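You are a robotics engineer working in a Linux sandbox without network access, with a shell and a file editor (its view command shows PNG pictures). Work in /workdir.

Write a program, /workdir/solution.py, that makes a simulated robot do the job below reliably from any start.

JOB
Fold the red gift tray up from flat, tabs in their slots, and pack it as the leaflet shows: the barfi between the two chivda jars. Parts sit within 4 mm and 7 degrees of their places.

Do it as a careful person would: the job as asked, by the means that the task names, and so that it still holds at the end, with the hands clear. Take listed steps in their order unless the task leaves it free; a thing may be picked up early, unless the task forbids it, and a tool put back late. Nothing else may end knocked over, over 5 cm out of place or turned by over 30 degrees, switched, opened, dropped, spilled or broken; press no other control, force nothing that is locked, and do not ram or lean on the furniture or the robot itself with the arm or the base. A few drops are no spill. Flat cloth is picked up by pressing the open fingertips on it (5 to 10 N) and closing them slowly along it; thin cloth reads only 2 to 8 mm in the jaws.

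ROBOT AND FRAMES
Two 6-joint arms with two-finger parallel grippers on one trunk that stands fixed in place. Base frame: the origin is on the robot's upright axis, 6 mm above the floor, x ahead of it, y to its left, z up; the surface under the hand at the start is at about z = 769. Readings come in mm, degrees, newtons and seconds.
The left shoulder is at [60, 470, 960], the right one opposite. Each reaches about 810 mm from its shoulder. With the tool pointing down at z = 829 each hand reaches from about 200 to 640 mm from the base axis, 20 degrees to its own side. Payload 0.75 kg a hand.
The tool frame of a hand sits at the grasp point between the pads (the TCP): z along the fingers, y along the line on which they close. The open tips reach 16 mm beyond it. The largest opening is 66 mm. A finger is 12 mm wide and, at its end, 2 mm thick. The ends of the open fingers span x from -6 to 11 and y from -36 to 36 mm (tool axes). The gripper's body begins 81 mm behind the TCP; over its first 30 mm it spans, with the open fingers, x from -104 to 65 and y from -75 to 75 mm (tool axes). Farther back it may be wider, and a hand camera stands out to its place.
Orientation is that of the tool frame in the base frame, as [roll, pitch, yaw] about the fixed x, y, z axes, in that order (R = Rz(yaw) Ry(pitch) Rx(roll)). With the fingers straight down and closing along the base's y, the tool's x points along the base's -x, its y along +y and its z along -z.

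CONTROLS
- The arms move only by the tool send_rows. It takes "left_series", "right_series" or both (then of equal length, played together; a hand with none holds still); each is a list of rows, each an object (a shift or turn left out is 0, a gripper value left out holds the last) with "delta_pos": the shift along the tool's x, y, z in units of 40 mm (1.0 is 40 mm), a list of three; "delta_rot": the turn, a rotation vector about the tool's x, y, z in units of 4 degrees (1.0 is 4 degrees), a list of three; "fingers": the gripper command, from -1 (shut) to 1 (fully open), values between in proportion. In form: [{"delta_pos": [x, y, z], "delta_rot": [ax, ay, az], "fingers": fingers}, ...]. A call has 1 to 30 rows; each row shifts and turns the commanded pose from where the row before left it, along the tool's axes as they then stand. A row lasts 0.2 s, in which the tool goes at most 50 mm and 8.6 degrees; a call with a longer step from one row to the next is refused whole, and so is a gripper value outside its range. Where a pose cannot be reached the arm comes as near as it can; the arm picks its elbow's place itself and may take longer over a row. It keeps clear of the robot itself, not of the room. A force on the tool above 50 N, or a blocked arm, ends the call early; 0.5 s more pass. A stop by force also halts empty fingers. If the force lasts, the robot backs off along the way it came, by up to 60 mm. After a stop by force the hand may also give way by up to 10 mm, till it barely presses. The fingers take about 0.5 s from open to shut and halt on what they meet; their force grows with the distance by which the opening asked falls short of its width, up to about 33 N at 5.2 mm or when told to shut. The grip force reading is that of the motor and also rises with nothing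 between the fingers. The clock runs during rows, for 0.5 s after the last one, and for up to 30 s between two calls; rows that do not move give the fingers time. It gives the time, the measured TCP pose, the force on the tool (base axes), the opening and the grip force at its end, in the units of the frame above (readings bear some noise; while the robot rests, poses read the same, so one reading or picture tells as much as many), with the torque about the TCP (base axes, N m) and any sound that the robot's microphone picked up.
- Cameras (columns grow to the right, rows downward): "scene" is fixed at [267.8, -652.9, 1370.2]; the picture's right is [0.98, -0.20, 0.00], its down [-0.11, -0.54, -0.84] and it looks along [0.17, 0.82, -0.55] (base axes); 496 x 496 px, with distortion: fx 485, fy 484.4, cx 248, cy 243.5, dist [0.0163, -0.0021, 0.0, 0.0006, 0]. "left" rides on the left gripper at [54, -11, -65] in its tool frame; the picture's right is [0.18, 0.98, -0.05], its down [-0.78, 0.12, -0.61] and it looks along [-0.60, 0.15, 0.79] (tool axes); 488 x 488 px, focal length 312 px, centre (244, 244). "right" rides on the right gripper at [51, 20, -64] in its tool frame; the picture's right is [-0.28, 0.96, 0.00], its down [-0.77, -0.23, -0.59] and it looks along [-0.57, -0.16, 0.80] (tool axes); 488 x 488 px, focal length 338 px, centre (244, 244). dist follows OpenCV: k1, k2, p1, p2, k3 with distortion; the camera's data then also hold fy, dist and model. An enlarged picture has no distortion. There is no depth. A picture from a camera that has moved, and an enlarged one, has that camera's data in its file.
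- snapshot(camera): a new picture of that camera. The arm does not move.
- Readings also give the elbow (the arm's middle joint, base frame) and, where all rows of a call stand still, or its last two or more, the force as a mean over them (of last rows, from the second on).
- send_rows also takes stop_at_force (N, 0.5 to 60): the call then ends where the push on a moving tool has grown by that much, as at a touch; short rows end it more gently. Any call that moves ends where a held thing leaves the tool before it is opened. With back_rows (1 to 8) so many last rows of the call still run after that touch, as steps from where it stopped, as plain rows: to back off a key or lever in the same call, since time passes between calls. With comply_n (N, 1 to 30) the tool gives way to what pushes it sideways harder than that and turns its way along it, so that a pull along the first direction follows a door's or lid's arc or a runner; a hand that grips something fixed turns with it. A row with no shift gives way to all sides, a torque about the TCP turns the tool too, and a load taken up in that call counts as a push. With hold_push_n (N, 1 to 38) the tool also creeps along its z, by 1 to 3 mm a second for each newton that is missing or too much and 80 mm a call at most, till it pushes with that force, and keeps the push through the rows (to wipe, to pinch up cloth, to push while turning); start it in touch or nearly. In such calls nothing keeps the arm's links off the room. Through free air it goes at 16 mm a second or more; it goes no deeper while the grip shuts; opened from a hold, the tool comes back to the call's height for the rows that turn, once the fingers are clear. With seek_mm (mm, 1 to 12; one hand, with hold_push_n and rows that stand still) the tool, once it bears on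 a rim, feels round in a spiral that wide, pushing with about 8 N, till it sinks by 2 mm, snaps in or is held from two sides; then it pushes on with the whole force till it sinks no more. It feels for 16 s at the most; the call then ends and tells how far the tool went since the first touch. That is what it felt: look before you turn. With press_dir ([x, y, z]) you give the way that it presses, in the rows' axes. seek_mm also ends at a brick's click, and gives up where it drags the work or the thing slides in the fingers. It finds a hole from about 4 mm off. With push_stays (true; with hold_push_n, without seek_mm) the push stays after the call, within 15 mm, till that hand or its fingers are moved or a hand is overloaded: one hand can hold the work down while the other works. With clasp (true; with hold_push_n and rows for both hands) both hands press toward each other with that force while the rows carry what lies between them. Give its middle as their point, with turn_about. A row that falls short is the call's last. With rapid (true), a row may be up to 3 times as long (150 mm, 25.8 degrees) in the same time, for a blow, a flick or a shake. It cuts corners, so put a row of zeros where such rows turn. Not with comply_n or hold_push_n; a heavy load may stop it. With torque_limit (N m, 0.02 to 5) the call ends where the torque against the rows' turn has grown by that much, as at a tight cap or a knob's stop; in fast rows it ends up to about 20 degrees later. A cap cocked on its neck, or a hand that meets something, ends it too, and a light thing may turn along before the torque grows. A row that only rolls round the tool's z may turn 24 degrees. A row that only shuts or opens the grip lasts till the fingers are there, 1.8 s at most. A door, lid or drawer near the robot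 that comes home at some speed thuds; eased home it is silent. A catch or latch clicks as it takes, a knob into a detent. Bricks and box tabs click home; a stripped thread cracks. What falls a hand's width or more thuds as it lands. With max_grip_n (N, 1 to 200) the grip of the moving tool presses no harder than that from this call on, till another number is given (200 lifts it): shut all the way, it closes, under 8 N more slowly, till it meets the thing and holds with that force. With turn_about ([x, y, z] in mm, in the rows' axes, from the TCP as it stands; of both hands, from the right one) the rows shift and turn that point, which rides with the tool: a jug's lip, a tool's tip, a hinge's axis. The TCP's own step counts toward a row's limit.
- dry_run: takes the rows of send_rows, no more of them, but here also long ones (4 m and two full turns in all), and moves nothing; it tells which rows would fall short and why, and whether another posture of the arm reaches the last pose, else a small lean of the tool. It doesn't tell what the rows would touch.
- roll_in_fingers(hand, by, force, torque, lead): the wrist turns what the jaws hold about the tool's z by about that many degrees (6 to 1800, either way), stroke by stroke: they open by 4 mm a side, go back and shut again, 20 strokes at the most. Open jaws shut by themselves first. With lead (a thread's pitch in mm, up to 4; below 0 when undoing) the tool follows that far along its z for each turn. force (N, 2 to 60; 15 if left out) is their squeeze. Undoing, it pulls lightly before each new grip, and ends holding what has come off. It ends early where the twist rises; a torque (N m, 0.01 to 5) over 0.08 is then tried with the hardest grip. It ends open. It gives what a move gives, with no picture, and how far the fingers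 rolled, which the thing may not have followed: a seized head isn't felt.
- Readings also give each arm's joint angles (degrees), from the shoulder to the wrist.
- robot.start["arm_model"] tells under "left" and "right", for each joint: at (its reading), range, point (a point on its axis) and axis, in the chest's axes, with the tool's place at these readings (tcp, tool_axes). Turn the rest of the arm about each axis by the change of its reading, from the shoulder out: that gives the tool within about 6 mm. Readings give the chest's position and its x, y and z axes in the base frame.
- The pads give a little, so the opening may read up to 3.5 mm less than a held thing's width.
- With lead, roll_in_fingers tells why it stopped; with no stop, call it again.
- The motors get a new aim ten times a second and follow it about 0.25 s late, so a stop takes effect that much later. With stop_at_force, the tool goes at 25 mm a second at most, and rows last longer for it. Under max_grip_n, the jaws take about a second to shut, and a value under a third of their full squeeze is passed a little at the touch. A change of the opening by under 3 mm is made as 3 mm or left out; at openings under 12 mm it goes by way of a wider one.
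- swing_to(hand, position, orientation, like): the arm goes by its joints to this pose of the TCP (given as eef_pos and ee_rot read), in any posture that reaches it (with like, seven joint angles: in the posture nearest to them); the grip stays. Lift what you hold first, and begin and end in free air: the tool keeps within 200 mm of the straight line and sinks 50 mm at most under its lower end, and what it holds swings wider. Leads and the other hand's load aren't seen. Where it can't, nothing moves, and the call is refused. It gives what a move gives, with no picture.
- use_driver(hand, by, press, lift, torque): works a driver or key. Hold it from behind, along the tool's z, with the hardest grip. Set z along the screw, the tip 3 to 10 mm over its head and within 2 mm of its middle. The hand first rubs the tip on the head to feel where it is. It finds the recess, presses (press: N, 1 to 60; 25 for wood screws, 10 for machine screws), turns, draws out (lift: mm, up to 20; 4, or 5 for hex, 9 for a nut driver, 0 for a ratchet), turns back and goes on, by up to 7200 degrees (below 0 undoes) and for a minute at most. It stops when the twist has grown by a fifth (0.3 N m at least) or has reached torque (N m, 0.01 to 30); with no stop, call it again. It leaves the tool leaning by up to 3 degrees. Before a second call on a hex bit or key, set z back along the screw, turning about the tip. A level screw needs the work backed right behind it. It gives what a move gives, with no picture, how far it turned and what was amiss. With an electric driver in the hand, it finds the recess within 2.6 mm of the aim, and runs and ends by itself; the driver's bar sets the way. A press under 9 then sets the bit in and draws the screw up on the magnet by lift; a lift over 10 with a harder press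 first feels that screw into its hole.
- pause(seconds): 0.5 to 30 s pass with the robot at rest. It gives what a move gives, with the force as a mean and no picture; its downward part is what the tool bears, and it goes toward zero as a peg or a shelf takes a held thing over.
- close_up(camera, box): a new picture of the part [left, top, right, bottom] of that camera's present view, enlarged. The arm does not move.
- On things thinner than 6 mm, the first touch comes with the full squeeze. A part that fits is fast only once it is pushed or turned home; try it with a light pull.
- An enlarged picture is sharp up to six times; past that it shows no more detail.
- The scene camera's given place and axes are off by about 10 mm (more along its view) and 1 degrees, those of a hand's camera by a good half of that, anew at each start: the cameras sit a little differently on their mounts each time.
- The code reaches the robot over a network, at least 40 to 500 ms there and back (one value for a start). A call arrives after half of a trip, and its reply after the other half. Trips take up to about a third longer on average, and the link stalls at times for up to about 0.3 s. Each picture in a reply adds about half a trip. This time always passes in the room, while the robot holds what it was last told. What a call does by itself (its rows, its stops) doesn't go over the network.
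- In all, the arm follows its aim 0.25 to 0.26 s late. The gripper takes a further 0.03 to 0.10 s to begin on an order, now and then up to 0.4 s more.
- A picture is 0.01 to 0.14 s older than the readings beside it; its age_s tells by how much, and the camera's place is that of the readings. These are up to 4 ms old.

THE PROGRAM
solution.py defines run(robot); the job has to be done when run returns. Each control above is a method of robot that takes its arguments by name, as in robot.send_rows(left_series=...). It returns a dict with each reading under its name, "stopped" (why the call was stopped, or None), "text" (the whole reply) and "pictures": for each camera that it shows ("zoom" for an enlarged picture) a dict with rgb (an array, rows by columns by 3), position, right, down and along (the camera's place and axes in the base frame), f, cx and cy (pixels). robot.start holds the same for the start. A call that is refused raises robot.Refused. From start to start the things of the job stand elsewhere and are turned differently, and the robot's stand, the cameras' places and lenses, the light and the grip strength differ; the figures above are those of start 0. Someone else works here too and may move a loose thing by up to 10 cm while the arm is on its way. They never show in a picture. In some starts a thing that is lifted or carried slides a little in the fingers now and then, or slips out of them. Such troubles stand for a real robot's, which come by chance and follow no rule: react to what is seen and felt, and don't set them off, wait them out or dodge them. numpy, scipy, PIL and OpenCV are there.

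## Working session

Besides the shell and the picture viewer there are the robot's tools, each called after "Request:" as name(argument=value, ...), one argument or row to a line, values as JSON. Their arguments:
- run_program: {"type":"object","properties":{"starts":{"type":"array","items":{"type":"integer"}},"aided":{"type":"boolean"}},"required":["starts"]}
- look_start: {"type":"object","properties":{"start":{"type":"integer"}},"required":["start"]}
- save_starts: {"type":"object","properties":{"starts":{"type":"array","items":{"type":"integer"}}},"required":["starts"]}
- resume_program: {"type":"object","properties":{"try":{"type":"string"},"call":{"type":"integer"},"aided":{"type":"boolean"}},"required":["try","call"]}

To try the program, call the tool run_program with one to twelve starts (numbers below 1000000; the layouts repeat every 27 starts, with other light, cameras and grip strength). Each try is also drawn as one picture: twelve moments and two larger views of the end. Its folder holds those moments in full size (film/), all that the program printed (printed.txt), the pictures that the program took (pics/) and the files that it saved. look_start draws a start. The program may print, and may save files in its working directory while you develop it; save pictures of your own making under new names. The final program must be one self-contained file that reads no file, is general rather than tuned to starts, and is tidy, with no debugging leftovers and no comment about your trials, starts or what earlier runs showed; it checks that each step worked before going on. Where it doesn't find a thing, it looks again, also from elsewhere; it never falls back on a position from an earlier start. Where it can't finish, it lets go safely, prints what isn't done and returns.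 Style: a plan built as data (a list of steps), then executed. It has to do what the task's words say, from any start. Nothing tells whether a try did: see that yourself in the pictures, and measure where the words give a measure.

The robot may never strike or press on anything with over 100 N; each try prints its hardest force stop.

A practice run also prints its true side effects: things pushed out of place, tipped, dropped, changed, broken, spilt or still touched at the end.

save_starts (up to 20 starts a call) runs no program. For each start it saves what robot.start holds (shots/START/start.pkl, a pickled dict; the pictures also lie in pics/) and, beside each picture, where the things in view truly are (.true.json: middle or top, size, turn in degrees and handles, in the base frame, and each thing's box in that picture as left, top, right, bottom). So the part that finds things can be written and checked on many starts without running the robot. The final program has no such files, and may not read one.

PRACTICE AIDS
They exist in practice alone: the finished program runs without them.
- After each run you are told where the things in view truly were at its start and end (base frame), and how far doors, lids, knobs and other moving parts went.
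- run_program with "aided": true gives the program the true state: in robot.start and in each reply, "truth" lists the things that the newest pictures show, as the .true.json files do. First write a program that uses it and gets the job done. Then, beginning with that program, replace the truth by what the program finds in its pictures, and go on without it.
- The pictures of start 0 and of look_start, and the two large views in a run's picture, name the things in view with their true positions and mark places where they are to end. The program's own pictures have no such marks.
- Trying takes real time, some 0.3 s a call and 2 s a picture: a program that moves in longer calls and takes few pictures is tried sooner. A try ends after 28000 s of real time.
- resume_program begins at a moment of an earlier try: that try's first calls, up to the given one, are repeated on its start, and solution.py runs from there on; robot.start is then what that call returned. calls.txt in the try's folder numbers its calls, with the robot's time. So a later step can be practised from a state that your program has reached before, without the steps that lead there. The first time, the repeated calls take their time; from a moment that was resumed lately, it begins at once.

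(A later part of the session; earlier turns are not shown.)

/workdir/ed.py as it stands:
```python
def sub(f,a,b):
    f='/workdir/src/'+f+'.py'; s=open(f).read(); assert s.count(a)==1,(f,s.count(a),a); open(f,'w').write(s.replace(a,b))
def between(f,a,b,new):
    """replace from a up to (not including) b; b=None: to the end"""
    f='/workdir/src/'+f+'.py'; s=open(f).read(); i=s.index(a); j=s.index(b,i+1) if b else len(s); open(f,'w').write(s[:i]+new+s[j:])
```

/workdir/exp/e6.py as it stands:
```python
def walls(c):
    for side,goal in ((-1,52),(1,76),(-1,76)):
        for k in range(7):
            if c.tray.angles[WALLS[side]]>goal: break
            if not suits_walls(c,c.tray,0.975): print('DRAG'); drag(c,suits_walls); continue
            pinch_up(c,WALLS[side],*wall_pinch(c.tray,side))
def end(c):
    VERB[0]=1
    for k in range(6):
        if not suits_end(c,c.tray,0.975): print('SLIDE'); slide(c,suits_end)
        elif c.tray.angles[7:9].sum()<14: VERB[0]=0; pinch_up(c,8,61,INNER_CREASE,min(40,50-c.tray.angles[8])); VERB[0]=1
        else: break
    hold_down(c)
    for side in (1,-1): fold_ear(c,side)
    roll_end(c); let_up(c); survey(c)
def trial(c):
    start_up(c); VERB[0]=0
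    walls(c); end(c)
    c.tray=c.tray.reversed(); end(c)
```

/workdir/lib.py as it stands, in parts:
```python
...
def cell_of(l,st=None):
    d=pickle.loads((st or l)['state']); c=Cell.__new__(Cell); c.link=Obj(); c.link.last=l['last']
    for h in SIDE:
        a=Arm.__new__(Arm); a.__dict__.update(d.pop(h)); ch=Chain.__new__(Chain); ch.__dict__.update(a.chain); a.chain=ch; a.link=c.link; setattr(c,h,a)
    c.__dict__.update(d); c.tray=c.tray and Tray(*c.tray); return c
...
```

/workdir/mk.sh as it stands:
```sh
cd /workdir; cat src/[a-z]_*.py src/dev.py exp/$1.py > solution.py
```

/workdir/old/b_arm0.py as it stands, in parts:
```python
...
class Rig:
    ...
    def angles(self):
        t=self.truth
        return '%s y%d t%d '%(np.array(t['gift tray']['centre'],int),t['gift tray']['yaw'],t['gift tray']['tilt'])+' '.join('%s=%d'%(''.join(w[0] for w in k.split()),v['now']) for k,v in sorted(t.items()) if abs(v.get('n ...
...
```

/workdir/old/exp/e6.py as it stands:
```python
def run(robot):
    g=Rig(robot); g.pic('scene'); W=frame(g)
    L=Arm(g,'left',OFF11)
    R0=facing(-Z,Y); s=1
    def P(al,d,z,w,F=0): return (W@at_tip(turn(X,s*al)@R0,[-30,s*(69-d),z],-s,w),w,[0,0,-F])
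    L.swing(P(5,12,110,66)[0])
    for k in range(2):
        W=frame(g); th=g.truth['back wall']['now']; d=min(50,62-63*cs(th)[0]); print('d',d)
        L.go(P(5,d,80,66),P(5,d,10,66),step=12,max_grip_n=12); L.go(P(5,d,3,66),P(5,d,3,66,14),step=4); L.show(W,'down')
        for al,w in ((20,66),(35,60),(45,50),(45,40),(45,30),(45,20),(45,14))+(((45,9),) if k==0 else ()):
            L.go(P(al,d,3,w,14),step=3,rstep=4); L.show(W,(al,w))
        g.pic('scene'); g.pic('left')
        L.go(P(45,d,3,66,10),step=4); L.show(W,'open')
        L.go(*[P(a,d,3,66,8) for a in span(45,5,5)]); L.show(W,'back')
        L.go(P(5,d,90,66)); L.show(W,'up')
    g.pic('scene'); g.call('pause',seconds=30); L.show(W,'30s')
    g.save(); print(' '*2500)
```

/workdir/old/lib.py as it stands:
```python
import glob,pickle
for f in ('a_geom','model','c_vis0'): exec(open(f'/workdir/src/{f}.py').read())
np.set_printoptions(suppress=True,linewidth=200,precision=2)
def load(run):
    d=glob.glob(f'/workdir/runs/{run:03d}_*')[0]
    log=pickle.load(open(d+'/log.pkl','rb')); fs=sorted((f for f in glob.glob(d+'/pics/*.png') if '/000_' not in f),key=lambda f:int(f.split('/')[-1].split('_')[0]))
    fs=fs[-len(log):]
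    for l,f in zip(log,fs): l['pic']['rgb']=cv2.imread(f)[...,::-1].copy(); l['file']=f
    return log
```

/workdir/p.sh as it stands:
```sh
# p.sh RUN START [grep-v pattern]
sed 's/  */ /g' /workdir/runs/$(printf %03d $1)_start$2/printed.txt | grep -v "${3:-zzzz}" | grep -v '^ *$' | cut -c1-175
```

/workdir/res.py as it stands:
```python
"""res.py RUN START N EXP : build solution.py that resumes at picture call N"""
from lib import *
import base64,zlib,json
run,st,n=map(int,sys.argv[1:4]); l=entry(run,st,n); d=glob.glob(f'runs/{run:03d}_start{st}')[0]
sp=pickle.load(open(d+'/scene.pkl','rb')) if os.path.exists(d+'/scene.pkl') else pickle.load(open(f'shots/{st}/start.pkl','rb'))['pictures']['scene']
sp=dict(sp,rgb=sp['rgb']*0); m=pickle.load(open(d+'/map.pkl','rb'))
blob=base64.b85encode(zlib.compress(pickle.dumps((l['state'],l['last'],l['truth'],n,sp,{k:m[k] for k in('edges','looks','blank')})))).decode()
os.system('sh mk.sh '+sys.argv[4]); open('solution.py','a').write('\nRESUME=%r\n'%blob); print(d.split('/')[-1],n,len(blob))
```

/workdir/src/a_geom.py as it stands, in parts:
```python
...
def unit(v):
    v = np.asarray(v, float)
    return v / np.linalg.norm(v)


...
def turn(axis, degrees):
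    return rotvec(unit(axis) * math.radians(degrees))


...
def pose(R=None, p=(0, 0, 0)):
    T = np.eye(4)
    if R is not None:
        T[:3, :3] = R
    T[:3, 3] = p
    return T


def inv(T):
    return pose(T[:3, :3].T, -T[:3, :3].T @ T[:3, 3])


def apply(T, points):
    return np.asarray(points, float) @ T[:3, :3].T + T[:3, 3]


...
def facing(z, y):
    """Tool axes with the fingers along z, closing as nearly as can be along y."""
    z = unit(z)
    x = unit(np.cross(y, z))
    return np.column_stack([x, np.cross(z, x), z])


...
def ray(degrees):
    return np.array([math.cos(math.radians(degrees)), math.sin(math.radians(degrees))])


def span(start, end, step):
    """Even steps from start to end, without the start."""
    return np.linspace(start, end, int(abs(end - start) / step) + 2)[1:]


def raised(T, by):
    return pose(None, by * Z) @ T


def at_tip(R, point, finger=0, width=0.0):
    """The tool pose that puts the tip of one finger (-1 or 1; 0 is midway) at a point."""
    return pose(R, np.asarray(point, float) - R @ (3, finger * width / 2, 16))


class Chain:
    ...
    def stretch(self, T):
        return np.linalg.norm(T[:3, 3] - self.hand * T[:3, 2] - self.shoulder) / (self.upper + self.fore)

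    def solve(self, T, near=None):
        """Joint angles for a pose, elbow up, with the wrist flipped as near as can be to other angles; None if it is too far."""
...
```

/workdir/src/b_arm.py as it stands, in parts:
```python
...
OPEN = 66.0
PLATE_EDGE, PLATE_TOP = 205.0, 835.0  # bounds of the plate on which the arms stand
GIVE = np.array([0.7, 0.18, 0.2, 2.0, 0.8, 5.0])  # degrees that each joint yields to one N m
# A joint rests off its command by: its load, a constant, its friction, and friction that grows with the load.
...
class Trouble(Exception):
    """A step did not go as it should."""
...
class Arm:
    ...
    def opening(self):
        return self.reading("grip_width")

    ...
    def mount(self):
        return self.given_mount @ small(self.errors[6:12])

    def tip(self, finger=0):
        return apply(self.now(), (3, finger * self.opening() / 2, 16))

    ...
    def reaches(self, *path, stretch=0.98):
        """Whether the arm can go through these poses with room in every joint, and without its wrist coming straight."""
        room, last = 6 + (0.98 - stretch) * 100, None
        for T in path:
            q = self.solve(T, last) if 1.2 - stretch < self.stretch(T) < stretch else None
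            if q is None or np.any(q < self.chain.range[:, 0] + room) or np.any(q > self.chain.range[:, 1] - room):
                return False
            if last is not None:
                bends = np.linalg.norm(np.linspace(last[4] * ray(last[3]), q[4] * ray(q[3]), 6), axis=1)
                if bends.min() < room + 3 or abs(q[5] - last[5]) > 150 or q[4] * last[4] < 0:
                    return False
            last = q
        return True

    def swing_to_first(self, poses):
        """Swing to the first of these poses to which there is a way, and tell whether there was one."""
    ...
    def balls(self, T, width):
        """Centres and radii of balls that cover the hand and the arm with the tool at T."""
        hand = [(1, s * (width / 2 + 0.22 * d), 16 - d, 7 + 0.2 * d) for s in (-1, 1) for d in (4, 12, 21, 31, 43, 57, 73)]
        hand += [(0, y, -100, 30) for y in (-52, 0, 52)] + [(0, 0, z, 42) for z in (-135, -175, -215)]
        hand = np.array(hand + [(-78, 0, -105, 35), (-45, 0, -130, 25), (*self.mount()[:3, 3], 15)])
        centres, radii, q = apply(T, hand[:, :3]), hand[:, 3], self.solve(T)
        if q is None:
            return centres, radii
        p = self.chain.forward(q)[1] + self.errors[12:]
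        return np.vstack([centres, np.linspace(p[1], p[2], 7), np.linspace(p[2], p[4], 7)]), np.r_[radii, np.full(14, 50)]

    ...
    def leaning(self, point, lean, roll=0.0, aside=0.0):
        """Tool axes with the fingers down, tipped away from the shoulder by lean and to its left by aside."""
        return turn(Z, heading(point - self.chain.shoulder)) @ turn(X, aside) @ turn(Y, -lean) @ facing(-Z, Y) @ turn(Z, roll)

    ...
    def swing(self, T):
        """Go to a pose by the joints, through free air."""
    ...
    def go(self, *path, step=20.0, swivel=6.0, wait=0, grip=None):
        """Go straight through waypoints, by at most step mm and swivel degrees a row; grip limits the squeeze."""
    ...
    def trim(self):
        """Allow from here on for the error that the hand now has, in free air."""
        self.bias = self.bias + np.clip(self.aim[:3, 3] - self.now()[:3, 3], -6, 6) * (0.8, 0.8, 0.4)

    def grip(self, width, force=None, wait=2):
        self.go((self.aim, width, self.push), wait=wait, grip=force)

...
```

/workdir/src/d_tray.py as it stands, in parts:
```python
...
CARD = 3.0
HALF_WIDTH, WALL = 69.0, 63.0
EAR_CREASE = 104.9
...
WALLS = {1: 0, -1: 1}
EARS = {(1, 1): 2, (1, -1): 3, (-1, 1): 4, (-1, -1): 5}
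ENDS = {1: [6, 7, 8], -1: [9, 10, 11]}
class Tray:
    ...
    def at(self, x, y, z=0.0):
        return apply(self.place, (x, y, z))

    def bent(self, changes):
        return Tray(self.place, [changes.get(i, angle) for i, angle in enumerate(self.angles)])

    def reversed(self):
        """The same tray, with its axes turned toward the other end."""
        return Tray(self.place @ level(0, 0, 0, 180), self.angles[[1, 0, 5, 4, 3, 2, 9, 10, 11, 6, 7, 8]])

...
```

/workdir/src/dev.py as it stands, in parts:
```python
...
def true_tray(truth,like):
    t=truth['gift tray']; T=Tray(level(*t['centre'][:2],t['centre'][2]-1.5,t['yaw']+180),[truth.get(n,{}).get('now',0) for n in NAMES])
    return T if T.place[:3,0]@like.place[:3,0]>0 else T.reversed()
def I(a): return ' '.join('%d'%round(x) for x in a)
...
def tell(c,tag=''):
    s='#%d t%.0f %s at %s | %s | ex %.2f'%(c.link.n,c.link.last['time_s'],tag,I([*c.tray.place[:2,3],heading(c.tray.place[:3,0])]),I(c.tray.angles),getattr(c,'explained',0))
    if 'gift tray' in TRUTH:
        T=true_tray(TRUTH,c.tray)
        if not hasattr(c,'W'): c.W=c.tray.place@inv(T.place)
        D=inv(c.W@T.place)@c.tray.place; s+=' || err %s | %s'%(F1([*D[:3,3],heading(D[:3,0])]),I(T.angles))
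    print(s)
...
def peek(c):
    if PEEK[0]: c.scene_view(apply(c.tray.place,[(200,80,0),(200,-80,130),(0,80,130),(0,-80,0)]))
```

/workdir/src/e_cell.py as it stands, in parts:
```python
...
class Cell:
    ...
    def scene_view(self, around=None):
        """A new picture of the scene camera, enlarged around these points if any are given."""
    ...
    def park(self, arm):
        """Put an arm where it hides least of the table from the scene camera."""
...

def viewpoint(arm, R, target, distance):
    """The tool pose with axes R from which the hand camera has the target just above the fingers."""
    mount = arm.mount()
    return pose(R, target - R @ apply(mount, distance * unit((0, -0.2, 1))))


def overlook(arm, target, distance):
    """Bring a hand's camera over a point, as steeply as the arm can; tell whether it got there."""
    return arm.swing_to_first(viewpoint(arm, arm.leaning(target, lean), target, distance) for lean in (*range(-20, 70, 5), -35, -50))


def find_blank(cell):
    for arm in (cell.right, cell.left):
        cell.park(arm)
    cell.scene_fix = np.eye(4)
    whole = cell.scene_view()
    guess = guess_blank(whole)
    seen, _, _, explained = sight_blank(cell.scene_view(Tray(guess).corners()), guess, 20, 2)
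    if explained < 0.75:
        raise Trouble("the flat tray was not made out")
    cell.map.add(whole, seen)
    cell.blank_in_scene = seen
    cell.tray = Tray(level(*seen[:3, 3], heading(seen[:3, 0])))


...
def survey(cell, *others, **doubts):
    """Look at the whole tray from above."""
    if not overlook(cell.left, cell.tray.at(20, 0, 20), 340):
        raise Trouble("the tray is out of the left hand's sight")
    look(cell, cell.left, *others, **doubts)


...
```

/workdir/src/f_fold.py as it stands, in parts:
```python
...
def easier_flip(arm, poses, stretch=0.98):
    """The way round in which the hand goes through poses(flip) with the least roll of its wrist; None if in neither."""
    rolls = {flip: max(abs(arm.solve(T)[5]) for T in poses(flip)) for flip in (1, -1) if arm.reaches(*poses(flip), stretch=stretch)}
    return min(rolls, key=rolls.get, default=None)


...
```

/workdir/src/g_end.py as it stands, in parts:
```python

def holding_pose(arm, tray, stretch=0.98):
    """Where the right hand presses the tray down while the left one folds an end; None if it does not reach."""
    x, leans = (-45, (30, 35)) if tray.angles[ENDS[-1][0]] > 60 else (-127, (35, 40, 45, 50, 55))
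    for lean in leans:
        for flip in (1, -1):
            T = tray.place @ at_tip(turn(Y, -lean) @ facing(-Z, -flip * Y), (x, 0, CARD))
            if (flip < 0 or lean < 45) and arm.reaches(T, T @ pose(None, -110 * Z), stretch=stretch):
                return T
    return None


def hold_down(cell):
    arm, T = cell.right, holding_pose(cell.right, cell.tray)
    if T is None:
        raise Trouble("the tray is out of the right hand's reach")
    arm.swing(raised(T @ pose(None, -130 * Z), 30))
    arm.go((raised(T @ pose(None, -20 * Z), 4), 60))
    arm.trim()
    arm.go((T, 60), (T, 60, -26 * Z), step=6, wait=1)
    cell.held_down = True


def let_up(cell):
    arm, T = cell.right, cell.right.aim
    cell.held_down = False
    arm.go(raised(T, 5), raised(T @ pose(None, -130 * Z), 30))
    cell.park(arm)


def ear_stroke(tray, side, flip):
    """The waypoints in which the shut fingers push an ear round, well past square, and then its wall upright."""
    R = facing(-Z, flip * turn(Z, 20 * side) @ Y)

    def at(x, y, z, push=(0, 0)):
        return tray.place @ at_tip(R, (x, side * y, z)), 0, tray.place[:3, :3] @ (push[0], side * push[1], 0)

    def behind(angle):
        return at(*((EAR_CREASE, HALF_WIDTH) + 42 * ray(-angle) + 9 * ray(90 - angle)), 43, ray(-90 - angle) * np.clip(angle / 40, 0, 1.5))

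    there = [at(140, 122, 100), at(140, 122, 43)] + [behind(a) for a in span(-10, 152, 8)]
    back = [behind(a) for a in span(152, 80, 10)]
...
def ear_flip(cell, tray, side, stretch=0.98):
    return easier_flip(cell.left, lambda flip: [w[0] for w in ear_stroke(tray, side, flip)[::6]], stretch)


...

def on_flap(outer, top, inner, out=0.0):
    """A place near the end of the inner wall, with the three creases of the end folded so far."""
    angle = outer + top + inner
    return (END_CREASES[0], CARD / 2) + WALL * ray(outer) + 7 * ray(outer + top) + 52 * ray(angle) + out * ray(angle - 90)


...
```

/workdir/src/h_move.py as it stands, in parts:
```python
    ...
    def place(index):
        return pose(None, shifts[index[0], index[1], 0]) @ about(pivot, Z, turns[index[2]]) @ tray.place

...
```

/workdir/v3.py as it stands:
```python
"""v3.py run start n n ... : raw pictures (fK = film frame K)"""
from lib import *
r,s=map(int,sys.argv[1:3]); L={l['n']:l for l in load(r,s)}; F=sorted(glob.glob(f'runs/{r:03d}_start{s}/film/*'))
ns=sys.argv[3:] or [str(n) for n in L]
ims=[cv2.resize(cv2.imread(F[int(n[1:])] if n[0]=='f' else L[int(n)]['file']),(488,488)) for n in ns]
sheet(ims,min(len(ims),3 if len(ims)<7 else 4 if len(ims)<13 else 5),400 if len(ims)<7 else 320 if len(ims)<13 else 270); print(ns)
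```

View /workdir/pics/m1.png

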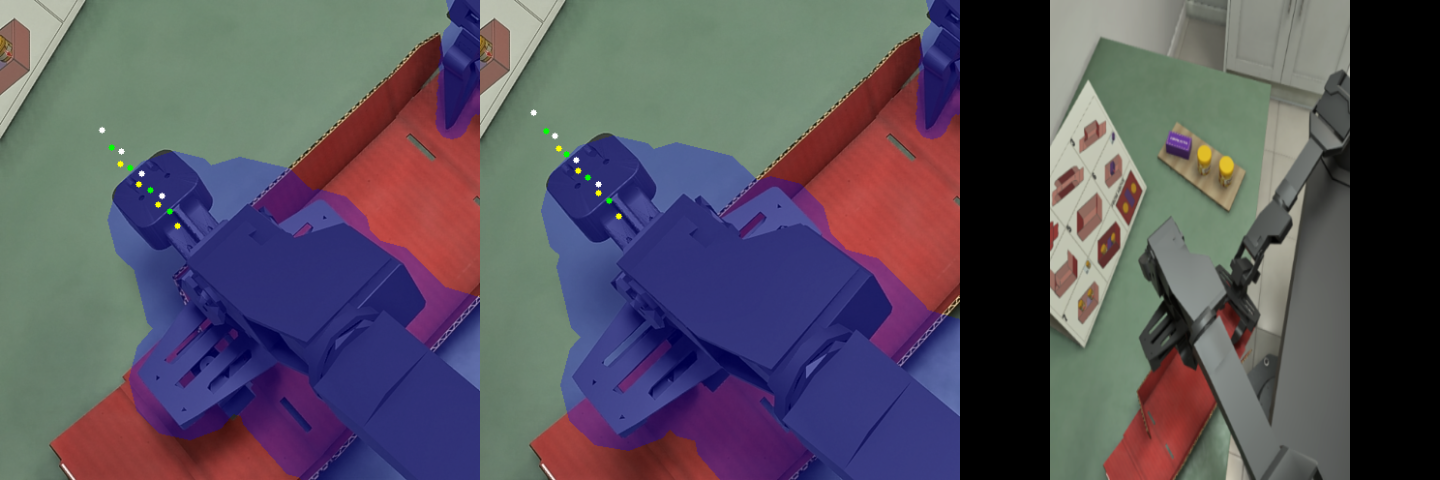

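```bash
cd /workdir; python3 - <<'E'
from ed import *
between('e_cell','def viewpoint','def find_blank','''def viewpoint(arm, R, target, distance):
    """The tool pose with axes R from which the hand camera has the target between the fingertips."""
    tips = apply(inv(arm.mount()), (3, 0, 16))
    return pose(R, target - R @ apply(arm.mount(), distance * unit((tips[0] / tips[2], -0.17, 1))))


def overlook(arm, target, distance, axes=()):
    """Bring a hand's camera over a point, with one of these tool axes or else as steeply as it can; tell if it got there."""
    if arm.opening() < OPEN - 8:
        arm.grip(OPEN)
    axes = [*axes, *(arm.leaning(target, lean) for lean in (*range(-20, 70, 5), -35, -50))]
    return arm.swing_to_first(viewpoint(arm, R, target, distance) for R in axes)


''')
between('e_cell','''    """Look at the whole tray from above."""''','''        raise Trouble("the tray is out of the left''','''    """Look along the whole tray, from above the end that is being folded."""
    axes = [cell.tray.place[:3, :3] @ turn(Y, -lean) @ facing(-Z, -Y) for lean in (20, 12, 4, -4)]
    if not overlook(cell.left, cell.tray.at(20, 0, 20), 340, axes if cell.tray.place[1, 0] > 0 else ()):
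''')
sub('b_arm','''            q = self.solve(T, last) if 1.2 - stretch < self.stretch(T) < stretch else None
''','''            hand = apply(T, HAND[:, :3])[:, ::2] - HAND[:, 3:]
            free = np.all(np.any(hand > (PLATE_EDGE + 3 * room - 18, PLATE_TOP + 10), axis=1))
            q = self.solve(T, last) if free and 1.2 - stretch < self.stretch(T) < stretch else None
''')
between('b_arm','''        hand = [(1, s * (width''','''        centres, radii, q =''','''        fingers = [(1, s * (width / 2 + 0.22 * d), 16 - d, 7 + 0.2 * d) for s in (-1, 1) for d in (4, 12, 21, 31, 43, 57, 73)]
        hand = np.vstack([fingers, HAND, (*self.mount()[:3, 3], 15)])
''')
sub('b_arm','''GIVE = np.array''','''# Balls that cover a gripper's body, in the tool's axes.
HAND = np.array([(0, -52, -100, 30), (0, 0, -100, 30), (0, 52, -100, 30), (0, 0, -135, 42), (0, 0, -175, 42), (0, 0, -215, 42),
                 (-78, 0, -105, 35), (-45, 0, -130, 25)], float)
GIVE = np.array''')
sub('b_arm','''            hand = apply(T, HAND[:, :3])[:, ::2] - HAND[:, 3:]
''','''            hand = np.vstack([apply(T, HAND[:, :3]) - HAND[:, 3:], apply(T, [(0, 0, -10), (25, 0, -60)]) - 45])[:, ::2]
''')
E
cat > exp/e5.py <<'E'
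def trial(c):
    a=c.right; survey(c)
    for lean,flip,w in ((35,1,60),(35,1,20),(25,1,60),(45,-1,60),(35,-1,60)):
        T = c.tray.place @ at_tip(turn(Y, -lean) @ facing(-Z, -flip * Y), (-127, 0, CARD))
        print(lean,flip,w,a.reaches(T),a.solve(T))
        if not a.reaches(T): continue
        if a.tip()[2]<c.table+20: a.go(raised(a.aim,5),raised(a.aim @ pose(None, -130 * Z), 30))
        a.swing(raised(T @ pose(None, -130 * Z), 30)); a.go((raised(T @ pose(None, -20 * Z), 4), w)); a.trim()
        a.go((T,w),(T,w,-12*Z),step=6,wait=1); a.go((T,w,-26*Z),wait=2); c.scene_view(apply(c.tray.place,[(-100,80,0),(-260,-80,130),(-100,-80,130),(-260,80,0)]))
    survey(c)
    s=ear_stroke(c.tray,1,ear_flip(c,c.tray,1)); L=c.left
    L.swing(raised(s[0][0],40)); L.go(s[0],wait=1,grip=200); L.trim()
    for i in range(1,24,4):
        L.go(*s[i:i+4],step=14); peek(c); tell(c)
    L.go(*s[25:],step=14); survey(c)
E
python3 res.py 41 2 183 e5
```

```text
041_start2 183 56200
```

Request:
resume_program(
  try="041_start2",
  call=183,
  aided=true,
)

```text
start 2: the program ran to its end; ended at 399 s after 46 calls; force stops 0; side effects: gift right side is still touched; picture: runs/042_start2/film.png
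truly, at the start (base frame, mm): gift tray middle [487.0, 83.0, 810.0], turned -110.0 degrees; barfi pack middle [656.0, -256.0, 835.0], turned 7.0 degrees; chivda jar middle [461.0, -238.0, 844.0], turned -94.0 degrees; chivda jar middle [546.0, -239.0, 844.0], turned -97.0 degrees; gift tray right front ear middle [348.0, -12.0, 810.0], turned to 0.0 degrees (shut 90.0, open 0.0); gift tray front wall middle [392.0, 117.0, 810.0], turned to 0.0 degrees (shut 90.0, open 0.0); gift tray right outer wall middle [440.0, -49.0, 810.0], turned to 0.0 degrees (shut 90.0, open 0.0); gift tray right wall top middle [428.0, -82.0, 810.0], turned to 0.0 degrees (shut 90.0, open 0.0); gift tray right inner wall middle [417.0, -114.0, 810.0], turned to 0.0 degrees (shut 90.0, open 0.0); snack board middle [562.0, -249.0, 813.0], turned -99.0 degrees; gift tray left front ear middle [439.0, 244.0, 810.0], turned to 0.0 degrees (shut 90.0, open 0.0); gift tray right back ear middle [535.0, -79.0, 810.0], turned to 0.0 degrees (shut 90.0, open 0.0); gift tray back wall middle [582.0, 49.0, 810.0], turned to 0.0 degrees (shut 90.0, open 0.0); gift tray left outer wall middle [534.0, 215.0, 810.0], turned to 0.0 degrees (shut 90.0, open 0.0); gift tray left wall top middle [546.0, 248.0, 810.0], turned to 0.0 degrees (shut 90.0, open 0.0); gift tray left back ear middle [626.0, 178.0, 810.0], turned to 0.0 degrees (shut 90.0, open 0.0)
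truly, at the end (base frame, mm): gift tray middle [408.0, 259.0, 810.0], turned -113.0 degrees; barfi pack middle [656.0, -256.0, 835.0], turned 7.0 degrees; chivda jar middle [461.0, -238.0, 844.0], turned -94.0 degrees; chivda jar middle [546.0, -239.0, 844.0], turned -97.0 degrees; gift tray right outer wall middle [354.0, 130.0, 810.0], turned to -0.0 degrees (shut 90.0, open 0.0); gift tray right wall top middle [341.0, 97.0, 810.0], turned to 0.2 degrees (shut 90.0, open 0.0); gift tray right inner wall middle [327.0, 66.0, 810.0], turned to -0.1 degrees (shut 90.0, open 0.0); gift tray right back ear middle [427.0, 104.0, 839.0], turned to -4.9 degrees (shut 90.0, open 0.0); gift tray right front ear middle [283.0, 164.0, 839.0], turned to -8.9 degrees (shut 90.0, open 0.0); gift tray back wall middle [477.0, 230.0, 841.0], turned to 79.7 degrees (shut 90.0, open 0.0); gift tray front wall middle [340.0, 287.0, 841.0], turned to 81.1 degrees (shut 90.0, open 0.0); gift tray left front ear middle [393.0, 412.0, 840.0], turned to 1.8 degrees (shut 90.0, open 0.0); gift tray left back ear middle [532.0, 355.0, 839.0], turned to -4.9 degrees (shut 90.0, open 0.0); gift tray left outer wall middle [462.0, 388.0, 810.0], turned to -0.0 degrees (shut 90.0, open 0.0); gift tray left wall top middle [476.0, 420.0, 810.0], turned to 1.2 degrees (shut 90.0, open 0.0); gift tray left inner wall middle [488.0, 451.0, 817.0], turned to 12.2 degrees (shut 90.0, open 0.0)
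truly, parts that move: gift tray right front ear turns from 90 (shut) to 0 (open) degrees: 0 at the start, -21.3 to 1.4 on the way, -8.9 at the end; gift tray front wall turns from 90 (shut) to 0 (open) degrees: 0 at the start, 0 to 144.5 on the way, 81.1 at the end; gift tray right outer wall turns from 90 (shut) to 0 (open) degrees: 0 at the start, 0 to 3.1 on the way, -0 at the end; gift tray right wall top turns from 90 (shut) to 0 (open) degrees: 0 at the start, 0 to 0.2 on the way, 0.2 at the end; gift tray right inner wall turns from 90 (shut) to 0 (open) degrees: 0 at the start, -0.1 to 0 on the way, -0.1 at the end; gift tray left front ear turns from 90 (shut) to 0 (open) degrees: 0 at the start, -20.5 to 19 on the way, 1.8 at the end; gift tray right back ear turns from 90 (shut) to 0 (open) degrees: 0 at the start, -18.7 to 8.5 on the way, -4.9 at the end; gift tray back wall turns from 90 (shut) to 0 (open) degrees: 0 at the start, 0 to 143.6 on the way, 79.7 at the end
```

```bash
cd /workdir; sh p.sh 42 2
```

```text
#185 t334 look l at 393 256 71 | 82 79 -8 -5 -8 -6 0 0 15 0 0 1 | ex 0.99 || err 0.7 -1.1 0.0 -0.2 | 81 80 -8 -5 -8 -5 0 0 12 0 0 0
35 1 60 True [ 62.04 49.75 64.2 9.46 31.71 164.82]
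 #187 r trial tips -139.3 29.7 23.2 / -139.3 -30.4 23.3 err -0.8 -0.3 -0.1 F -11 3 3 w 60.1 0.1
 #188 r trial tips -124.7 28.8 8.3 / -125.3 -31.3 8.1 err 1.9 -1.1 5.1 F -8 2 15 w 60.1 0.1
 #189 r trial tips -125.0 28.8 8.0 / -125.6 -31.3 8.1 err 1.7 -1.1 5.0 F -8 2 22 w 60.1 0.0
35 1 20 True [ 62.04 49.75 64.2 9.46 31.71 164.82]
 #191 r trial tips -202.0 32.7 141.0 / -201.9 -27.4 141.0 err -0.4 2.6 1.5 F 11 -3 -1 w 60.1 0.0
 #193 r trial tips -139.8 7.3 24.3 / -139.8 -12.6 24.4 err -1.3 -2.6 1.0 F -12 2 3 w 19.9 0.1
 #194 r trial tips -125.0 10.4 8.1 / -125.1 -9.5 8.2 err 1.9 0.6 5.1 F -8 0 15 w 19.9 0.0
 #195 r trial tips -125.1 10.4 8.0 / -125.1 -9.5 8.0 err 1.9 0.5 5.0 F -11 2 22 w 19.9 0.1
25 1 60 False [ 62.53 56.14 47.71 4.41 51.46 169.84]
45 -1 60 True [ 61.64 47.12 73.82 24.22 15.75 -29.85]
 #197 r trial tips -199.5 13.4 141.2 / -199.5 -6.5 141.2 err 2.1 3.4 1.7 F 12 -3 -2 w 19.9 0.1
 #199 r trial tips -141.9 -31.8 20.9 / -141.5 28.5 21.1 err -0.5 -1.6 -0.1 F -10 1 1 w 60.3 0.0
 #200 r trial tips -125.0 -31.5 9.1 / -124.6 28.8 9.2 err 2.0 -1.3 6.0 F -5 1 16 w 60.3 0.1
 #201 r trial tips -125.0 -31.6 8.9 / -124.8 28.7 9.0 err 2.0 -1.4 5.8 F -1 1 24 w 60.3 0.1
35 -1 60 True [ 62.12 50.49 62.02 9.01 33.12 -14.61]
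 #203 r trial tips -218.7 -26.7 125.8 / -218.8 33.6 126.1 err 0.1 3.3 1.0 F 10 -3 -2 w 60.3 0.1
 #205 r trial tips -140.1 -33.0 23.2 / -140.3 27.3 23.0 err -1.7 -2.8 -0.3 F -13 2 1 w 60.3 0.0
 #206 r trial tips -124.2 -30.4 8.5 / -123.7 29.7 8.5 err 2.9 -0.3 5.4 F -6 0 14 w 60.1 0.1
 #207 r trial tips -124.2 -30.4 8.3 / -123.8 29.7 8.2 err 2.9 -0.3 5.2 F -1 0 25 w 60.1 0.1
#210 t372 look l at 396 269 71 | 82 79 -8 -5 -8 -6 0 0 15 1 0 1 | ex 0.98 || err 0.5 -1.0 0.0 -0.1 | 81 80 -8 -5 -8 -5 0 0 12 0 0 0
 #212 l trial tips 140.0 121.9 97.8 / 140.0 121.9 97.8 err -0.0 -0.1 -2.2 F -1 -1 2 w 0.0 23.6
 #213 l trial tips 146.6 68.8 43.9 / 146.6 68.8 43.9 err -1.2 0.5 0.9 F -1 9 2 w 0.0 23.3
#214 t379 at 396 269 71 | 82 79 -8 -5 -8 -6 0 0 15 1 0 1 | ex 0.98 || err 0.5 -1.0 0.0 -0.1 | 95 80 9 -5 -8 -5 0 0 12 0 0 0
 #215 l trial tips 144.7 49.1 42.0 / 144.7 49.1 42.0 err 3.4 2.7 -1.0 F 2 9 0 w 0.0 23.8
#216 t380 at 396 269 71 | 82 79 -8 -5 -8 -6 0 0 15 1 0 1 | ex 0.98 || err 0.5 -1.0 -2.0 -0.1 | 112 80 14 -5 -8 -5 -4 0 12 1 0 0
 #217 l trial tips 136.5 36.6 43.5 / 136.5 36.6 43.5 err 11.8 5.6 0.4 F 7 14 4 w 0.0 23.8
#218 t382 at 396 269 71 | 82 79 -8 -5 -8 -6 0 0 15 1 0 1 | ex 0.98 || err 0.8 1.2 -4.0 -0.1 | 123 80 19 -5 -21 -5 -11 1 12 2 0 0
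 #219 l trial tips 102.7 30.0 43.1 / 102.7 30.0 43.1 err 0.6 3.7 0.1 F 3 5 3 w 0.0 23.5
#220 t384 at 396 269 71 | 82 79 -8 -5 -8 -6 0 0 15 1 0 1 | ex 0.98 || err 0.7 8.8 0.0 2.9 | 124 80 1 -5 -19 -5 0 1 12 0 0 0
 #221 l trial tips 80.9 36.9 43.3 / 80.9 36.9 43.3 err 0.4 3.2 0.4 F 3 -7 -1 w 0.0 23.6
#222 t385 at 396 269 71 | 82 79 -8 -5 -8 -6 0 0 15 1 0 1 | ex 0.98 || err 0.7 8.8 0.0 2.9 | 118 80 1 -5 -12 -5 0 1 12 0 0 0
 #223 l trial tips 76.3 36.6 42.6 / 76.3 36.6 42.6 err -5.7 3.9 -0.4 F -2 11 0 w 0.0 22.6
#224 t387 at 396 269 71 | 82 79 -8 -5 -8 -6 0 0 15 1 0 1 | ex 0.98 || err 0.7 8.8 0.0 2.9 | 119 80 1 -5 -12 -5 0 1 12 0 0 0
 #226 l trial tips 69.8 100.6 131.0 / 69.8 100.6 131.0 err -0.2 0.7 1.0 F -1 0 -6 w 0.0 23.1
 #227 l grip tips 57.4 131.6 132.1 / 80.2 69.8 132.0 err -1.1 0.7 2.0 F 0 2 -4 w 65.9 0.0
#229 t398 look l at 406 266 68 | 82 79 2 -5 -9 -6 1 0 14 1 0 1 | ex 0.99 || err 0.9 -1.3 0.0 -0.0 | 81 80 2 -5 -9 -5 0 1 12 0 0 0
```

```bash
cd /workdir; python3 - <<'E'
from ed import *
between('g_end','def holding_pose','def on_flap','''def holding_pose(arm, tray, stretch=0.98):
    """Where the right hand presses the far end down while the left one folds; None if it does not reach."""
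    x, z, leans = (-102, HEIGHT, (50, 55, 45, 60)) if tray.angles[ENDS[-1][0]] > 60 else (-122, CARD, (35, 40, 45, 50, 30))
    for lean in leans:
        T = tray.place @ at_tip(turn(Y, -lean) @ facing(-Z, Y), (x, 0, z + 5.5 * ray(lean)[1]))
        if arm.reaches(backed_off(T), raised(T, 10), T, stretch=stretch):
            return T
    return None


def backed_off(T):
    return raised(T @ pose(None, -50 * Z), 60)


def hold_down(cell):
    arm, T = cell.right, holding_pose(cell.right, cell.tray)
    if T is None:
        raise Trouble("the tray is out of the right hand's reach")
    arm.swing(backed_off(T))
    arm.go((raised(T, 14), 50))
    arm.trim()
    arm.go((T, 50), (T, 50, -30 * Z), step=6, wait=1)
    cell.held_down = True


def let_up(cell):
    arm, T = cell.right, cell.right.aim
    cell.held_down = False
    arm.go(raised(T, 14), backed_off(T))
    cell.park(arm)


def ear_pose(tray, side, flip, angle, wall=90):
    """The pose in which the fingers hold an ear from above, with it and its wall folded so far."""
    along = turn(X, wall) @ turn(-Y, angle) @ X
    grasp = (EAR_CREASE, HALF_WIDTH, CARD / 2) + turn(X, wall) @ (0, 27, 0) + 50 * along
    return tray.place @ at_tip(facing(-Z, flip * turn(Z, -side * angle) @ Y), grasp * (1, side, 1))


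def ear_flip(cell, tray, side, stretch=0.98):
    def poses(flip):
        held = [ear_pose(tray, side, flip, angle) for angle in (-5, 70, 147, 80)]
        return [raised(held[0], 90), *held, raised(held[-1], 70)]

    return easier_flip(cell.left, poses, stretch)


def fold_ear(cell, side):
    """Take an ear between the fingers and turn it about its crease, well past square, since it springs back."""
    arm, before, flip = cell.left, cell.tray, ear_flip(cell, cell.tray, side)
    if flip is None:
        raise Trouble("the ear is out of reach")
    rest = float(np.clip(before.angles[EARS[1, side]], -5, 90))
    first = ear_pose(before, side, flip, rest, before.angles[WALLS[side]])
    arm.swing(raised(first, 90))
    arm.go((raised(first, 42), OPEN), grip=200)
    arm.trim()
    arm.go(first, (ear_pose(before, side, flip, rest), 0), step=10, wait=3)
    arm.go(*[ear_pose(before, side, flip, a) for a in (*span(rest, 147, 6), 147, 147, *span(147, 82, 7))], swivel=7.5)
    arm.grip(36)
    arm.go(raised(arm.aim, 70))
    cell.tray = before.bent({EARS[1, side]: 76, WALLS[side]: 83})
    survey(cell, before)


''')
sub('d_tray','HALF_WIDTH, WALL = 69.0, 63.0','HALF_WIDTH, WALL, HEIGHT = 69.0, 63.0, 66.0')
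E
cat > exp/e5.py <<'E'
def trial(c):
    survey(c); end(c)
    c.tray=c.tray.reversed(); end(c)
E
sed -n '/^def end/,/^def trial/p' exp/e6.py | head -n -1 >> exp/e5.py
python3 res.py 41 2 183 e5
```

```text
041_start2 183 56200
```

Request:
resume_program(
  try="041_start2",
  call=183,
  aided=true,
)

```text
start 2: the program ran to its end; ended at 509 s after 88 calls; force stops 0; side effects: gift back is still touched; gift right back ear is still touched; gift left roll is still touched; picture: runs/043_start2/film.png
truly, at the start (base frame, mm): gift tray middle [487.0, 83.0, 810.0], turned -110.0 degrees; barfi pack middle [656.0, -256.0, 835.0], turned 7.0 degrees; chivda jar middle [461.0, -238.0, 844.0], turned -94.0 degrees; chivda jar middle [546.0, -239.0, 844.0], turned -97.0 degrees; gift tray right front ear middle [348.0, -12.0, 810.0], turned to 0.0 degrees (shut 90.0, open 0.0); gift tray front wall middle [392.0, 117.0, 810.0], turned to 0.0 degrees (shut 90.0, open 0.0); gift tray right outer wall middle [440.0, -49.0, 810.0], turned to 0.0 degrees (shut 90.0, open 0.0); gift tray right wall top middle [428.0, -82.0, 810.0], turned to 0.0 degrees (shut 90.0, open 0.0); gift tray right inner wall middle [417.0, -114.0, 810.0], turned to 0.0 degrees (shut 90.0, open 0.0); snack board middle [562.0, -249.0, 813.0], turned -99.0 degrees; gift tray left front ear middle [439.0, 244.0, 810.0], turned to 0.0 degrees (shut 90.0, open 0.0); gift tray right back ear middle [535.0, -79.0, 810.0], turned to 0.0 degrees (shut 90.0, open 0.0); gift tray back wall middle [582.0, 49.0, 810.0], turned to 0.0 degrees (shut 90.0, open 0.0); gift tray left outer wall middle [534.0, 215.0, 810.0], turned to 0.0 degrees (shut 90.0, open 0.0); gift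 tray left wall top middle [546.0, 248.0, 810.0], turned to 0.0 degrees (shut 90.0, open 0.0); gift tray left back ear middle [626.0, 178.0, 810.0], turned to 0.0 degrees (shut 90.0, open 0.0)
truly, at the end (base frame, mm): gift tray middle [459.0, 232.0, 810.0], turned 86.0 degrees; barfi pack middle [656.0, -256.0, 835.0], turned 7.0 degrees; chivda jar middle [461.0, -238.0, 844.0], turned -94.0 degrees; chivda jar middle [546.0, -239.0, 844.0], turned -97.0 degrees; gift tray left wall top middle [448.0, 61.0, 826.0], turned to 46.0 degrees (shut 90.0, open 0.0); gift tray right back ear middle [425.0, 333.0, 843.0], turned to 102.0 degrees (shut 90.0, open 0.0); gift tray left inner wall middle [449.0, 73.0, 857.0], turned to 57.2 degrees (shut 90.0, open 0.0); gift tray left outer wall middle [450.0, 93.0, 816.0], turned to 12.4 degrees (shut 90.0, open 0.0); gift tray left front ear middle [496.0, 116.0, 844.0], turned to 74.0 degrees (shut 90.0, open 0.0); gift tray right outer wall middle [469.0, 372.0, 810.0], turned to 0.1 degrees (shut 90.0, open 0.0); gift tray left back ear middle [410.0, 122.0, 843.0], turned to 73.7 degrees (shut 90.0, open 0.0); gift tray back wall middle [388.0, 237.0, 841.0], turned to 84.7 degrees (shut 90.0, open 0.0); gift tray right wall top middle [471.0, 407.0, 810.0], turned to -0.1 degrees (shut 90.0, open 0.0); gift tray right inner wall middle [473.0, 440.0, 817.0], turned to 12.6 degrees (shut 90.0, open 0.0); gift tray right front ear middle [546.0, 363.0, 839.0], turned to -7.8 degrees (shut 90.0, open 0.0); gift tray front wall middle [533.0, 227.0, 841.0], turned to 80.6 degrees (shut 90.0, open 0.0)
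truly, parts that move: gift tray right front ear turns from 90 (shut) to 0 (open) degrees: 0 at the start, -7.8 to 0 on the way, -7.8 at the end; gift tray front wall turns from 90 (shut) to 0 (open) degrees: 0 at the start, 0 to 90 on the way, 80.6 at the end; gift tray right outer wall turns from 90 (shut) to 0 (open) degrees: 0 at the start, -0.2 to 2 on the way, 0.1 at the end; gift tray right wall top turns from 90 (shut) to 0 (open) degrees: 0 at the start, -1 to 0.6 on the way, -0.1 at the end; gift tray right inner wall turns from 90 (shut) to 0 (open) degrees: 0 at the start, -0.1 to 39.9 on the way, 12.6 at the end; gift tray left front ear turns from 90 (shut) to 0 (open) degrees: 0 at the start, -7.8 to 133.9 on the way, 74 at the end; gift tray right back ear turns from 90 (shut) to 0 (open) degrees: 0 at the start, -4.9 to 102.4 on the way, 102 at the end; gift tray back wall turns from 90 (shut) to 0 (open) degrees: 0 at the start, 0 to 90 on the way, 84.7 at the end
```

```bash
cd /workdir; sh p.sh 43 2
```

```text
#185 t334 look l at 394 256 71 | 82 79 -8 -5 -8 -6 0 0 15 0 0 1 | ex 0.99 || err 0.8 -1.2 0.0 -0.2 | 81 80 -8 -5 -8 -5 0 0 12 0 0 0
 #187 r hold_down tips -122.4 -28.6 20.4 / -122.3 21.4 19.9 err -0.3 -3.5 0.0 F -14 2 2 w 50.0 0.1
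 #188 r hold_down tips -122.5 -24.9 8.8 / -122.3 25.1 8.3 err -0.5 0.3 2.4 F 8 -2 26 w 50.0 0.0
 #190 l fold_ear tips 158.2 46.4 69.0 / 151.9 112.0 69.1 err 0.3 2.0 -0.6 F -1 -2 3 w 65.9 0.1
 #191 l fold_ear tips 155.2 72.7 29.1 / 155.0 74.6 29.1 err 0.4 0.2 0.6 F -1 8 0 w 1.9 33.0
 #193 l fold_ear tips 110.7 17.9 29.0 / 112.6 18.2 29.0 err -0.3 -1.5 0.5 F -1 5 1 w 1.9 33.4
 #194 l grip tips 94.7 14.8 29.1 / 130.0 20.0 29.1 err 0.5 -2.1 0.6 F 0 4 0 w 35.7 0.0
 #195 l fold_ear tips 95.2 15.1 101.0 / 130.5 20.4 101.0 err 1.0 -1.8 2.5 F 0 1 -5 w 35.7 0.1
 #196 l grip tips 80.4 12.5 102.0 / 145.3 22.3 102.2 err 1.0 -2.1 3.6 F 1 -2 -3 w 65.7 0.0
#198 t361 look l at 394 257 71 | 82 79 75 -5 -8 -5 -1 0 14 0 0 1 | ex 0.98 || err 1.4 -1.6 0.0 -0.3 | 81 80 74 -5 -8 -5 0 0 12 0 0 0
 #200 l fold_ear tips 158.3 -45.4 69.5 / 152.5 -110.9 69.3 err 0.7 -0.0 0.1 F -1 -2 4 w 65.7 0.1
 #201 l fold_ear tips 154.5 -72.7 27.7 / 154.3 -74.6 27.7 err -0.3 -0.4 -0.8 F 1 -13 0 w 1.9 33.0
 #203 l fold_ear tips 110.6 -19.0 29.0 / 112.5 -19.3 29.0 err -0.4 0.3 0.5 F -1 5 -1 w 1.9 33.3
 #204 l grip tips 94.1 -18.5 29.1 / 129.4 -23.6 29.1 err -0.1 -1.4 0.6 F 0 -2 -2 w 35.7 0.1
 #205 l fold_ear tips 94.8 -17.2 99.0 / 130.2 -22.4 98.8 err 0.7 -0.3 0.4 F 0 1 -4 w 35.7 0.1
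 #206 l grip tips 80.0 -15.4 99.8 / 145.0 -24.9 99.6 err 0.7 -0.6 1.2 F 0 -1 -4 w 65.7 0.0
#208 t382 look l at 394 257 71 | 82 81 75 75 -8 -5 -1 0 14 0 0 1 | ex 0.98 || err 1.5 -1.8 0.0 -0.1 | 81 81 74 74 -8 -5 0 0 12 0 0 0
 #210 l roll_end tips 253.9 -0.2 14.0 / 253.9 -0.2 14.0 err -1.1 -0.2 0.1 F 1 0 3 w 0.0 26.0
 #211 l roll_end tips 233.6 0.7 2.2 / 233.6 0.7 2.2 err 2.5 0.8 -0.7 F 9 -9 -4 w 0.0 25.1
 #213 l roll_end tips 133.0 -0.6 114.8 / 167.4 -0.6 77.9 err 3.7 -0.5 1.5 F 7 -9 -2 w 50.4 0.1
 #216 l roll_end tips 65.4 -1.2 48.5 / 112.4 -1.1 49.4 err 2.3 -0.9 10.1 F 3 4 23 w 47.0 0.0
 #218 l roll_end tips 76.3 -1.3 48.1 / 108.8 -1.2 48.1 err 0.1 -1.0 9.7 F 0 3 26 w 32.5 33.4
 #219 l roll_end tips 73.0 -1.8 43.7 / 110.0 -2.0 43.6 err -2.2 -1.6 5.3 F -2 -1 17 w 37.0 0.2
 #220 l roll_end tips 82.1 -2.0 42.9 / 109.0 -2.1 42.9 err -1.9 -1.8 9.2 F -1 4 22 w 26.9 25.7
 #221 l roll_end tips 80.8 -1.2 36.8 / 108.7 -1.3 36.8 err -1.8 -1.1 3.1 F 0 -3 16 w 27.9 22.8
 #222 l roll_end tips 92.3 -0.5 31.6 / 108.3 -0.6 31.5 err -1.7 -0.4 4.8 F -2 3 17 w 16.0 29.4
 #223 l roll_end tips 90.0 1.4 24.6 / 109.9 1.3 24.4 err -2.0 1.2 -2.3 F -3 -2 6 w 19.9 1.0
 #224 l roll_end tips 99.8 1.3 22.1 / 108.2 1.2 22.0 err -1.5 1.2 6.0 F -3 6 22 w 8.4 16.7
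 #226 l roll_end tips 99.9 1.1 22.0 / 108.5 1.1 22.7 err -1.2 1.1 0.7 F 1 1 -1 w 8.6 17.9
 #227 l roll_end tips 100.1 0.9 20.5 / 110.2 1.0 22.1 err -0.1 0.9 0.1 F 3 9 12 w 10.3 33.3
 #228 l roll_end tips 99.8 0.7 19.2 / 113.4 1.0 22.6 err 1.3 0.7 0.1 F 4 10 11 w 14.1 32.9
 #229 l roll_end tips 100.0 0.5 17.6 / 117.1 0.8 23.5 err 3.1 0.5 0.1 F 6 8 10 w 18.1 33.0
 #230 l roll_end tips 99.7 -0.3 16.2 / 120.1 0.3 25.2 err 4.4 -0.1 0.7 F 5 7 12 w 22.3 32.8
 #231 l roll_end tips 90.1 -0.9 13.1 / 120.8 -0.9 27.6 err -0.6 -1.0 0.2 F 1 4 1 w 34.0 1.4
 #232 l roll_end tips 101.3 0.8 95.4 / 101.3 0.8 95.4 err -0.7 0.9 0.4 F 2 -2 -4 w 0.0 22.9
 #234 l roll_end tips 101.0 1.0 70.0 / 101.0 1.0 70.0 err -1.0 1.0 3.0 F -1 0 27 w 0.0 23.5
 #235 l roll_end tips 101.5 -0.1 128.9 / 101.5 -0.1 128.9 err -0.5 -0.1 -1.1 F 1 0 -5 w 0.0 22.7
 #236 l grip tips 68.6 -0.4 129.6 / 134.3 0.0 129.7 err -0.6 -0.2 -0.3 F 1 -2 -4 w 65.7 0.0
#238 t440 look l at 400 271 71 | 81 81 88 88 -4 -4 68 90 90 0 0 1 | ex 0.78 || err 17.6 -1.4 0.0 -0.4 | 81 80 80 79 -8 -5 50 35 72 0 0 0
 #239 r let_up tips -166.6 -18.7 109.0 / -166.7 31.3 109.1 err 0.1 5.3 1.9 F 15 -2 -2 w 50.0 0.1
#242 t447 look l at 394 260 71 | 81 80 85 85 -6 -2 58 90 90 2 0 4 | ex 0.88 || err 8.2 -1.0 0.0 -0.3 | 81 80 80 79 -8 -5 49 35 72 0 0 0
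SLIDE
#244 t452 glance l at 394 261 -109 | 80 81 -2 -6 85 85 2 0 4 58 90 90 | ex 0.93 || err -9.4 1.1 0.0 -0.2 | 80 81 -5 -8 79 80 0 0 0 49 35 72
 #245 l slide tips 16.5 -45.5 74.6 / 16.6 -111.2 74.7 err 0.1 -1.2 -1.3 F -1 1 4 w 65.7 0.1
 #246 l slide tips 16.6 -66.9 37.7 / 16.6 -69.0 37.7 err 0.2 1.3 -0.3 F 0 -3 1 w 2.1 19.5
 #248 l slide tips 20.2 105.3 39.2 / 19.3 107.0 39.2 err 1.1 -0.2 -1.8 F 3 12 -1 w 1.9 33.3
 #249 l slide tips 14.2 -48.1 37.2 / 14.2 -88.0 37.0 err -1.1 0.9 -0.9 F 2 3 2 w 39.9 0.0
 #250 l rise tips 14.1 -48.1 129.5 / 14.0 -88.0 129.6 err -1.1 1.0 1.6 F 0 1 -6 w 39.9 0.0
 #251 l grip tips 14.0 -35.3 132.7 / 13.9 -101.0 132.7 err -1.2 0.8 4.7 F 2 2 -4 w 65.7 0.0
#253 t472 glance l at 422 183 101 | 81 80 -5 -9 87 84 1 0 1 49 90 90 | ex 0.88 || err -4.6 -0.5 0.0 -0.3 | 80 81 -5 -8 78 79 0 0 0 48 35 72
#255 t475 glance l at 419 188 101 | 81 80 -5 -9 87 84 1 0 1 49 90 90 | ex 0.92 || err 0.3 0.8 0.0 -0.3 | 80 81 -5 -8 78 79 0 0 0 48 35 72
#264 t491 look l at 426 185 102 | 81 81 -5 -8 88 85 -1 0 15 42 90 90 | ex 0.95 || err -2.8 -0.8 0.0 -0.8 | 80 81 -5 -8 78 79 0 0 13 48 35 72
 #266 r hold_down tips -123.6 -26.9 21.3 / -123.4 23.3 21.1 err -1.5 -1.7 1.1 F -9 14 2 w 50.2 0.3
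 #267 r hold_down tips -123.3 -24.6 5.6 / -123.5 25.1 4.6 err -0.9 0.5 -0.8 F -3 9 29 w 49.8 0.2
 #269 l fold_ear tips 157.5 45.9 68.9 / 151.8 111.6 69.2 err -0.2 1.3 -0.4 F -1 -1 3 w 65.9 0.0
 #270 l fold_ear tips 156.2 71.2 28.4 / 156.1 73.1 28.4 err 1.4 -1.1 -0.1 F 4 5 1 w 1.9 33.2
 STOPPED stopped in row 19 (left hand): the arm was blocked; the commanded pose is now the measured one
 #271 l fold_ear tips 157.2 -6.3 27.2 / 167.6 -5.7 28.0 err 0.0 0.0 0.0 F -3 -8 3 w 10.5 32.0
FAIL Trouble('the left hand was stopped: stopped in row 19 (left hand): the arm was blocked; the commanded pose is now the measured one') [('trial', 1260), ('end', 1268), ('fo
```

```bash
cd /workdir; cat >> v3.py <<'E'
for n in ns:
    if n[0]!='f' and 'gift tray' in L[int(n)]['truth']: l=L[int(n)]; t=true_tray(l['truth'],cell_of(l).tray); print(n,I(t.angles),t.place[:3,3])
E
python3 v3.py 43 2 208 214 217 225 233 238
```

```text
['208', '214', '217', '225', '233', '238']
208 81 81 74 74 -8 -5 0 0 12 0 0 0 [396.  250.  808.5]
214 76 76 79 79 -8 -5 58 10 33 2 0 0 [396.  250.  811.5]
217 76 76 92 92 -8 -5 91 20 99 0 0 0 [396.  250.  808.5]
225 83 83 90 90 -8 -5 90 60 120 0 0 0 [396.  250.  808.5]
233 81 80 80 79 -8 -5 50 37 72 0 0 0 [397.  249.  808.5]
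238 81 80 80 79 -8 -5 50 35 72 0 0 0 [397.  249.  808.5]
```

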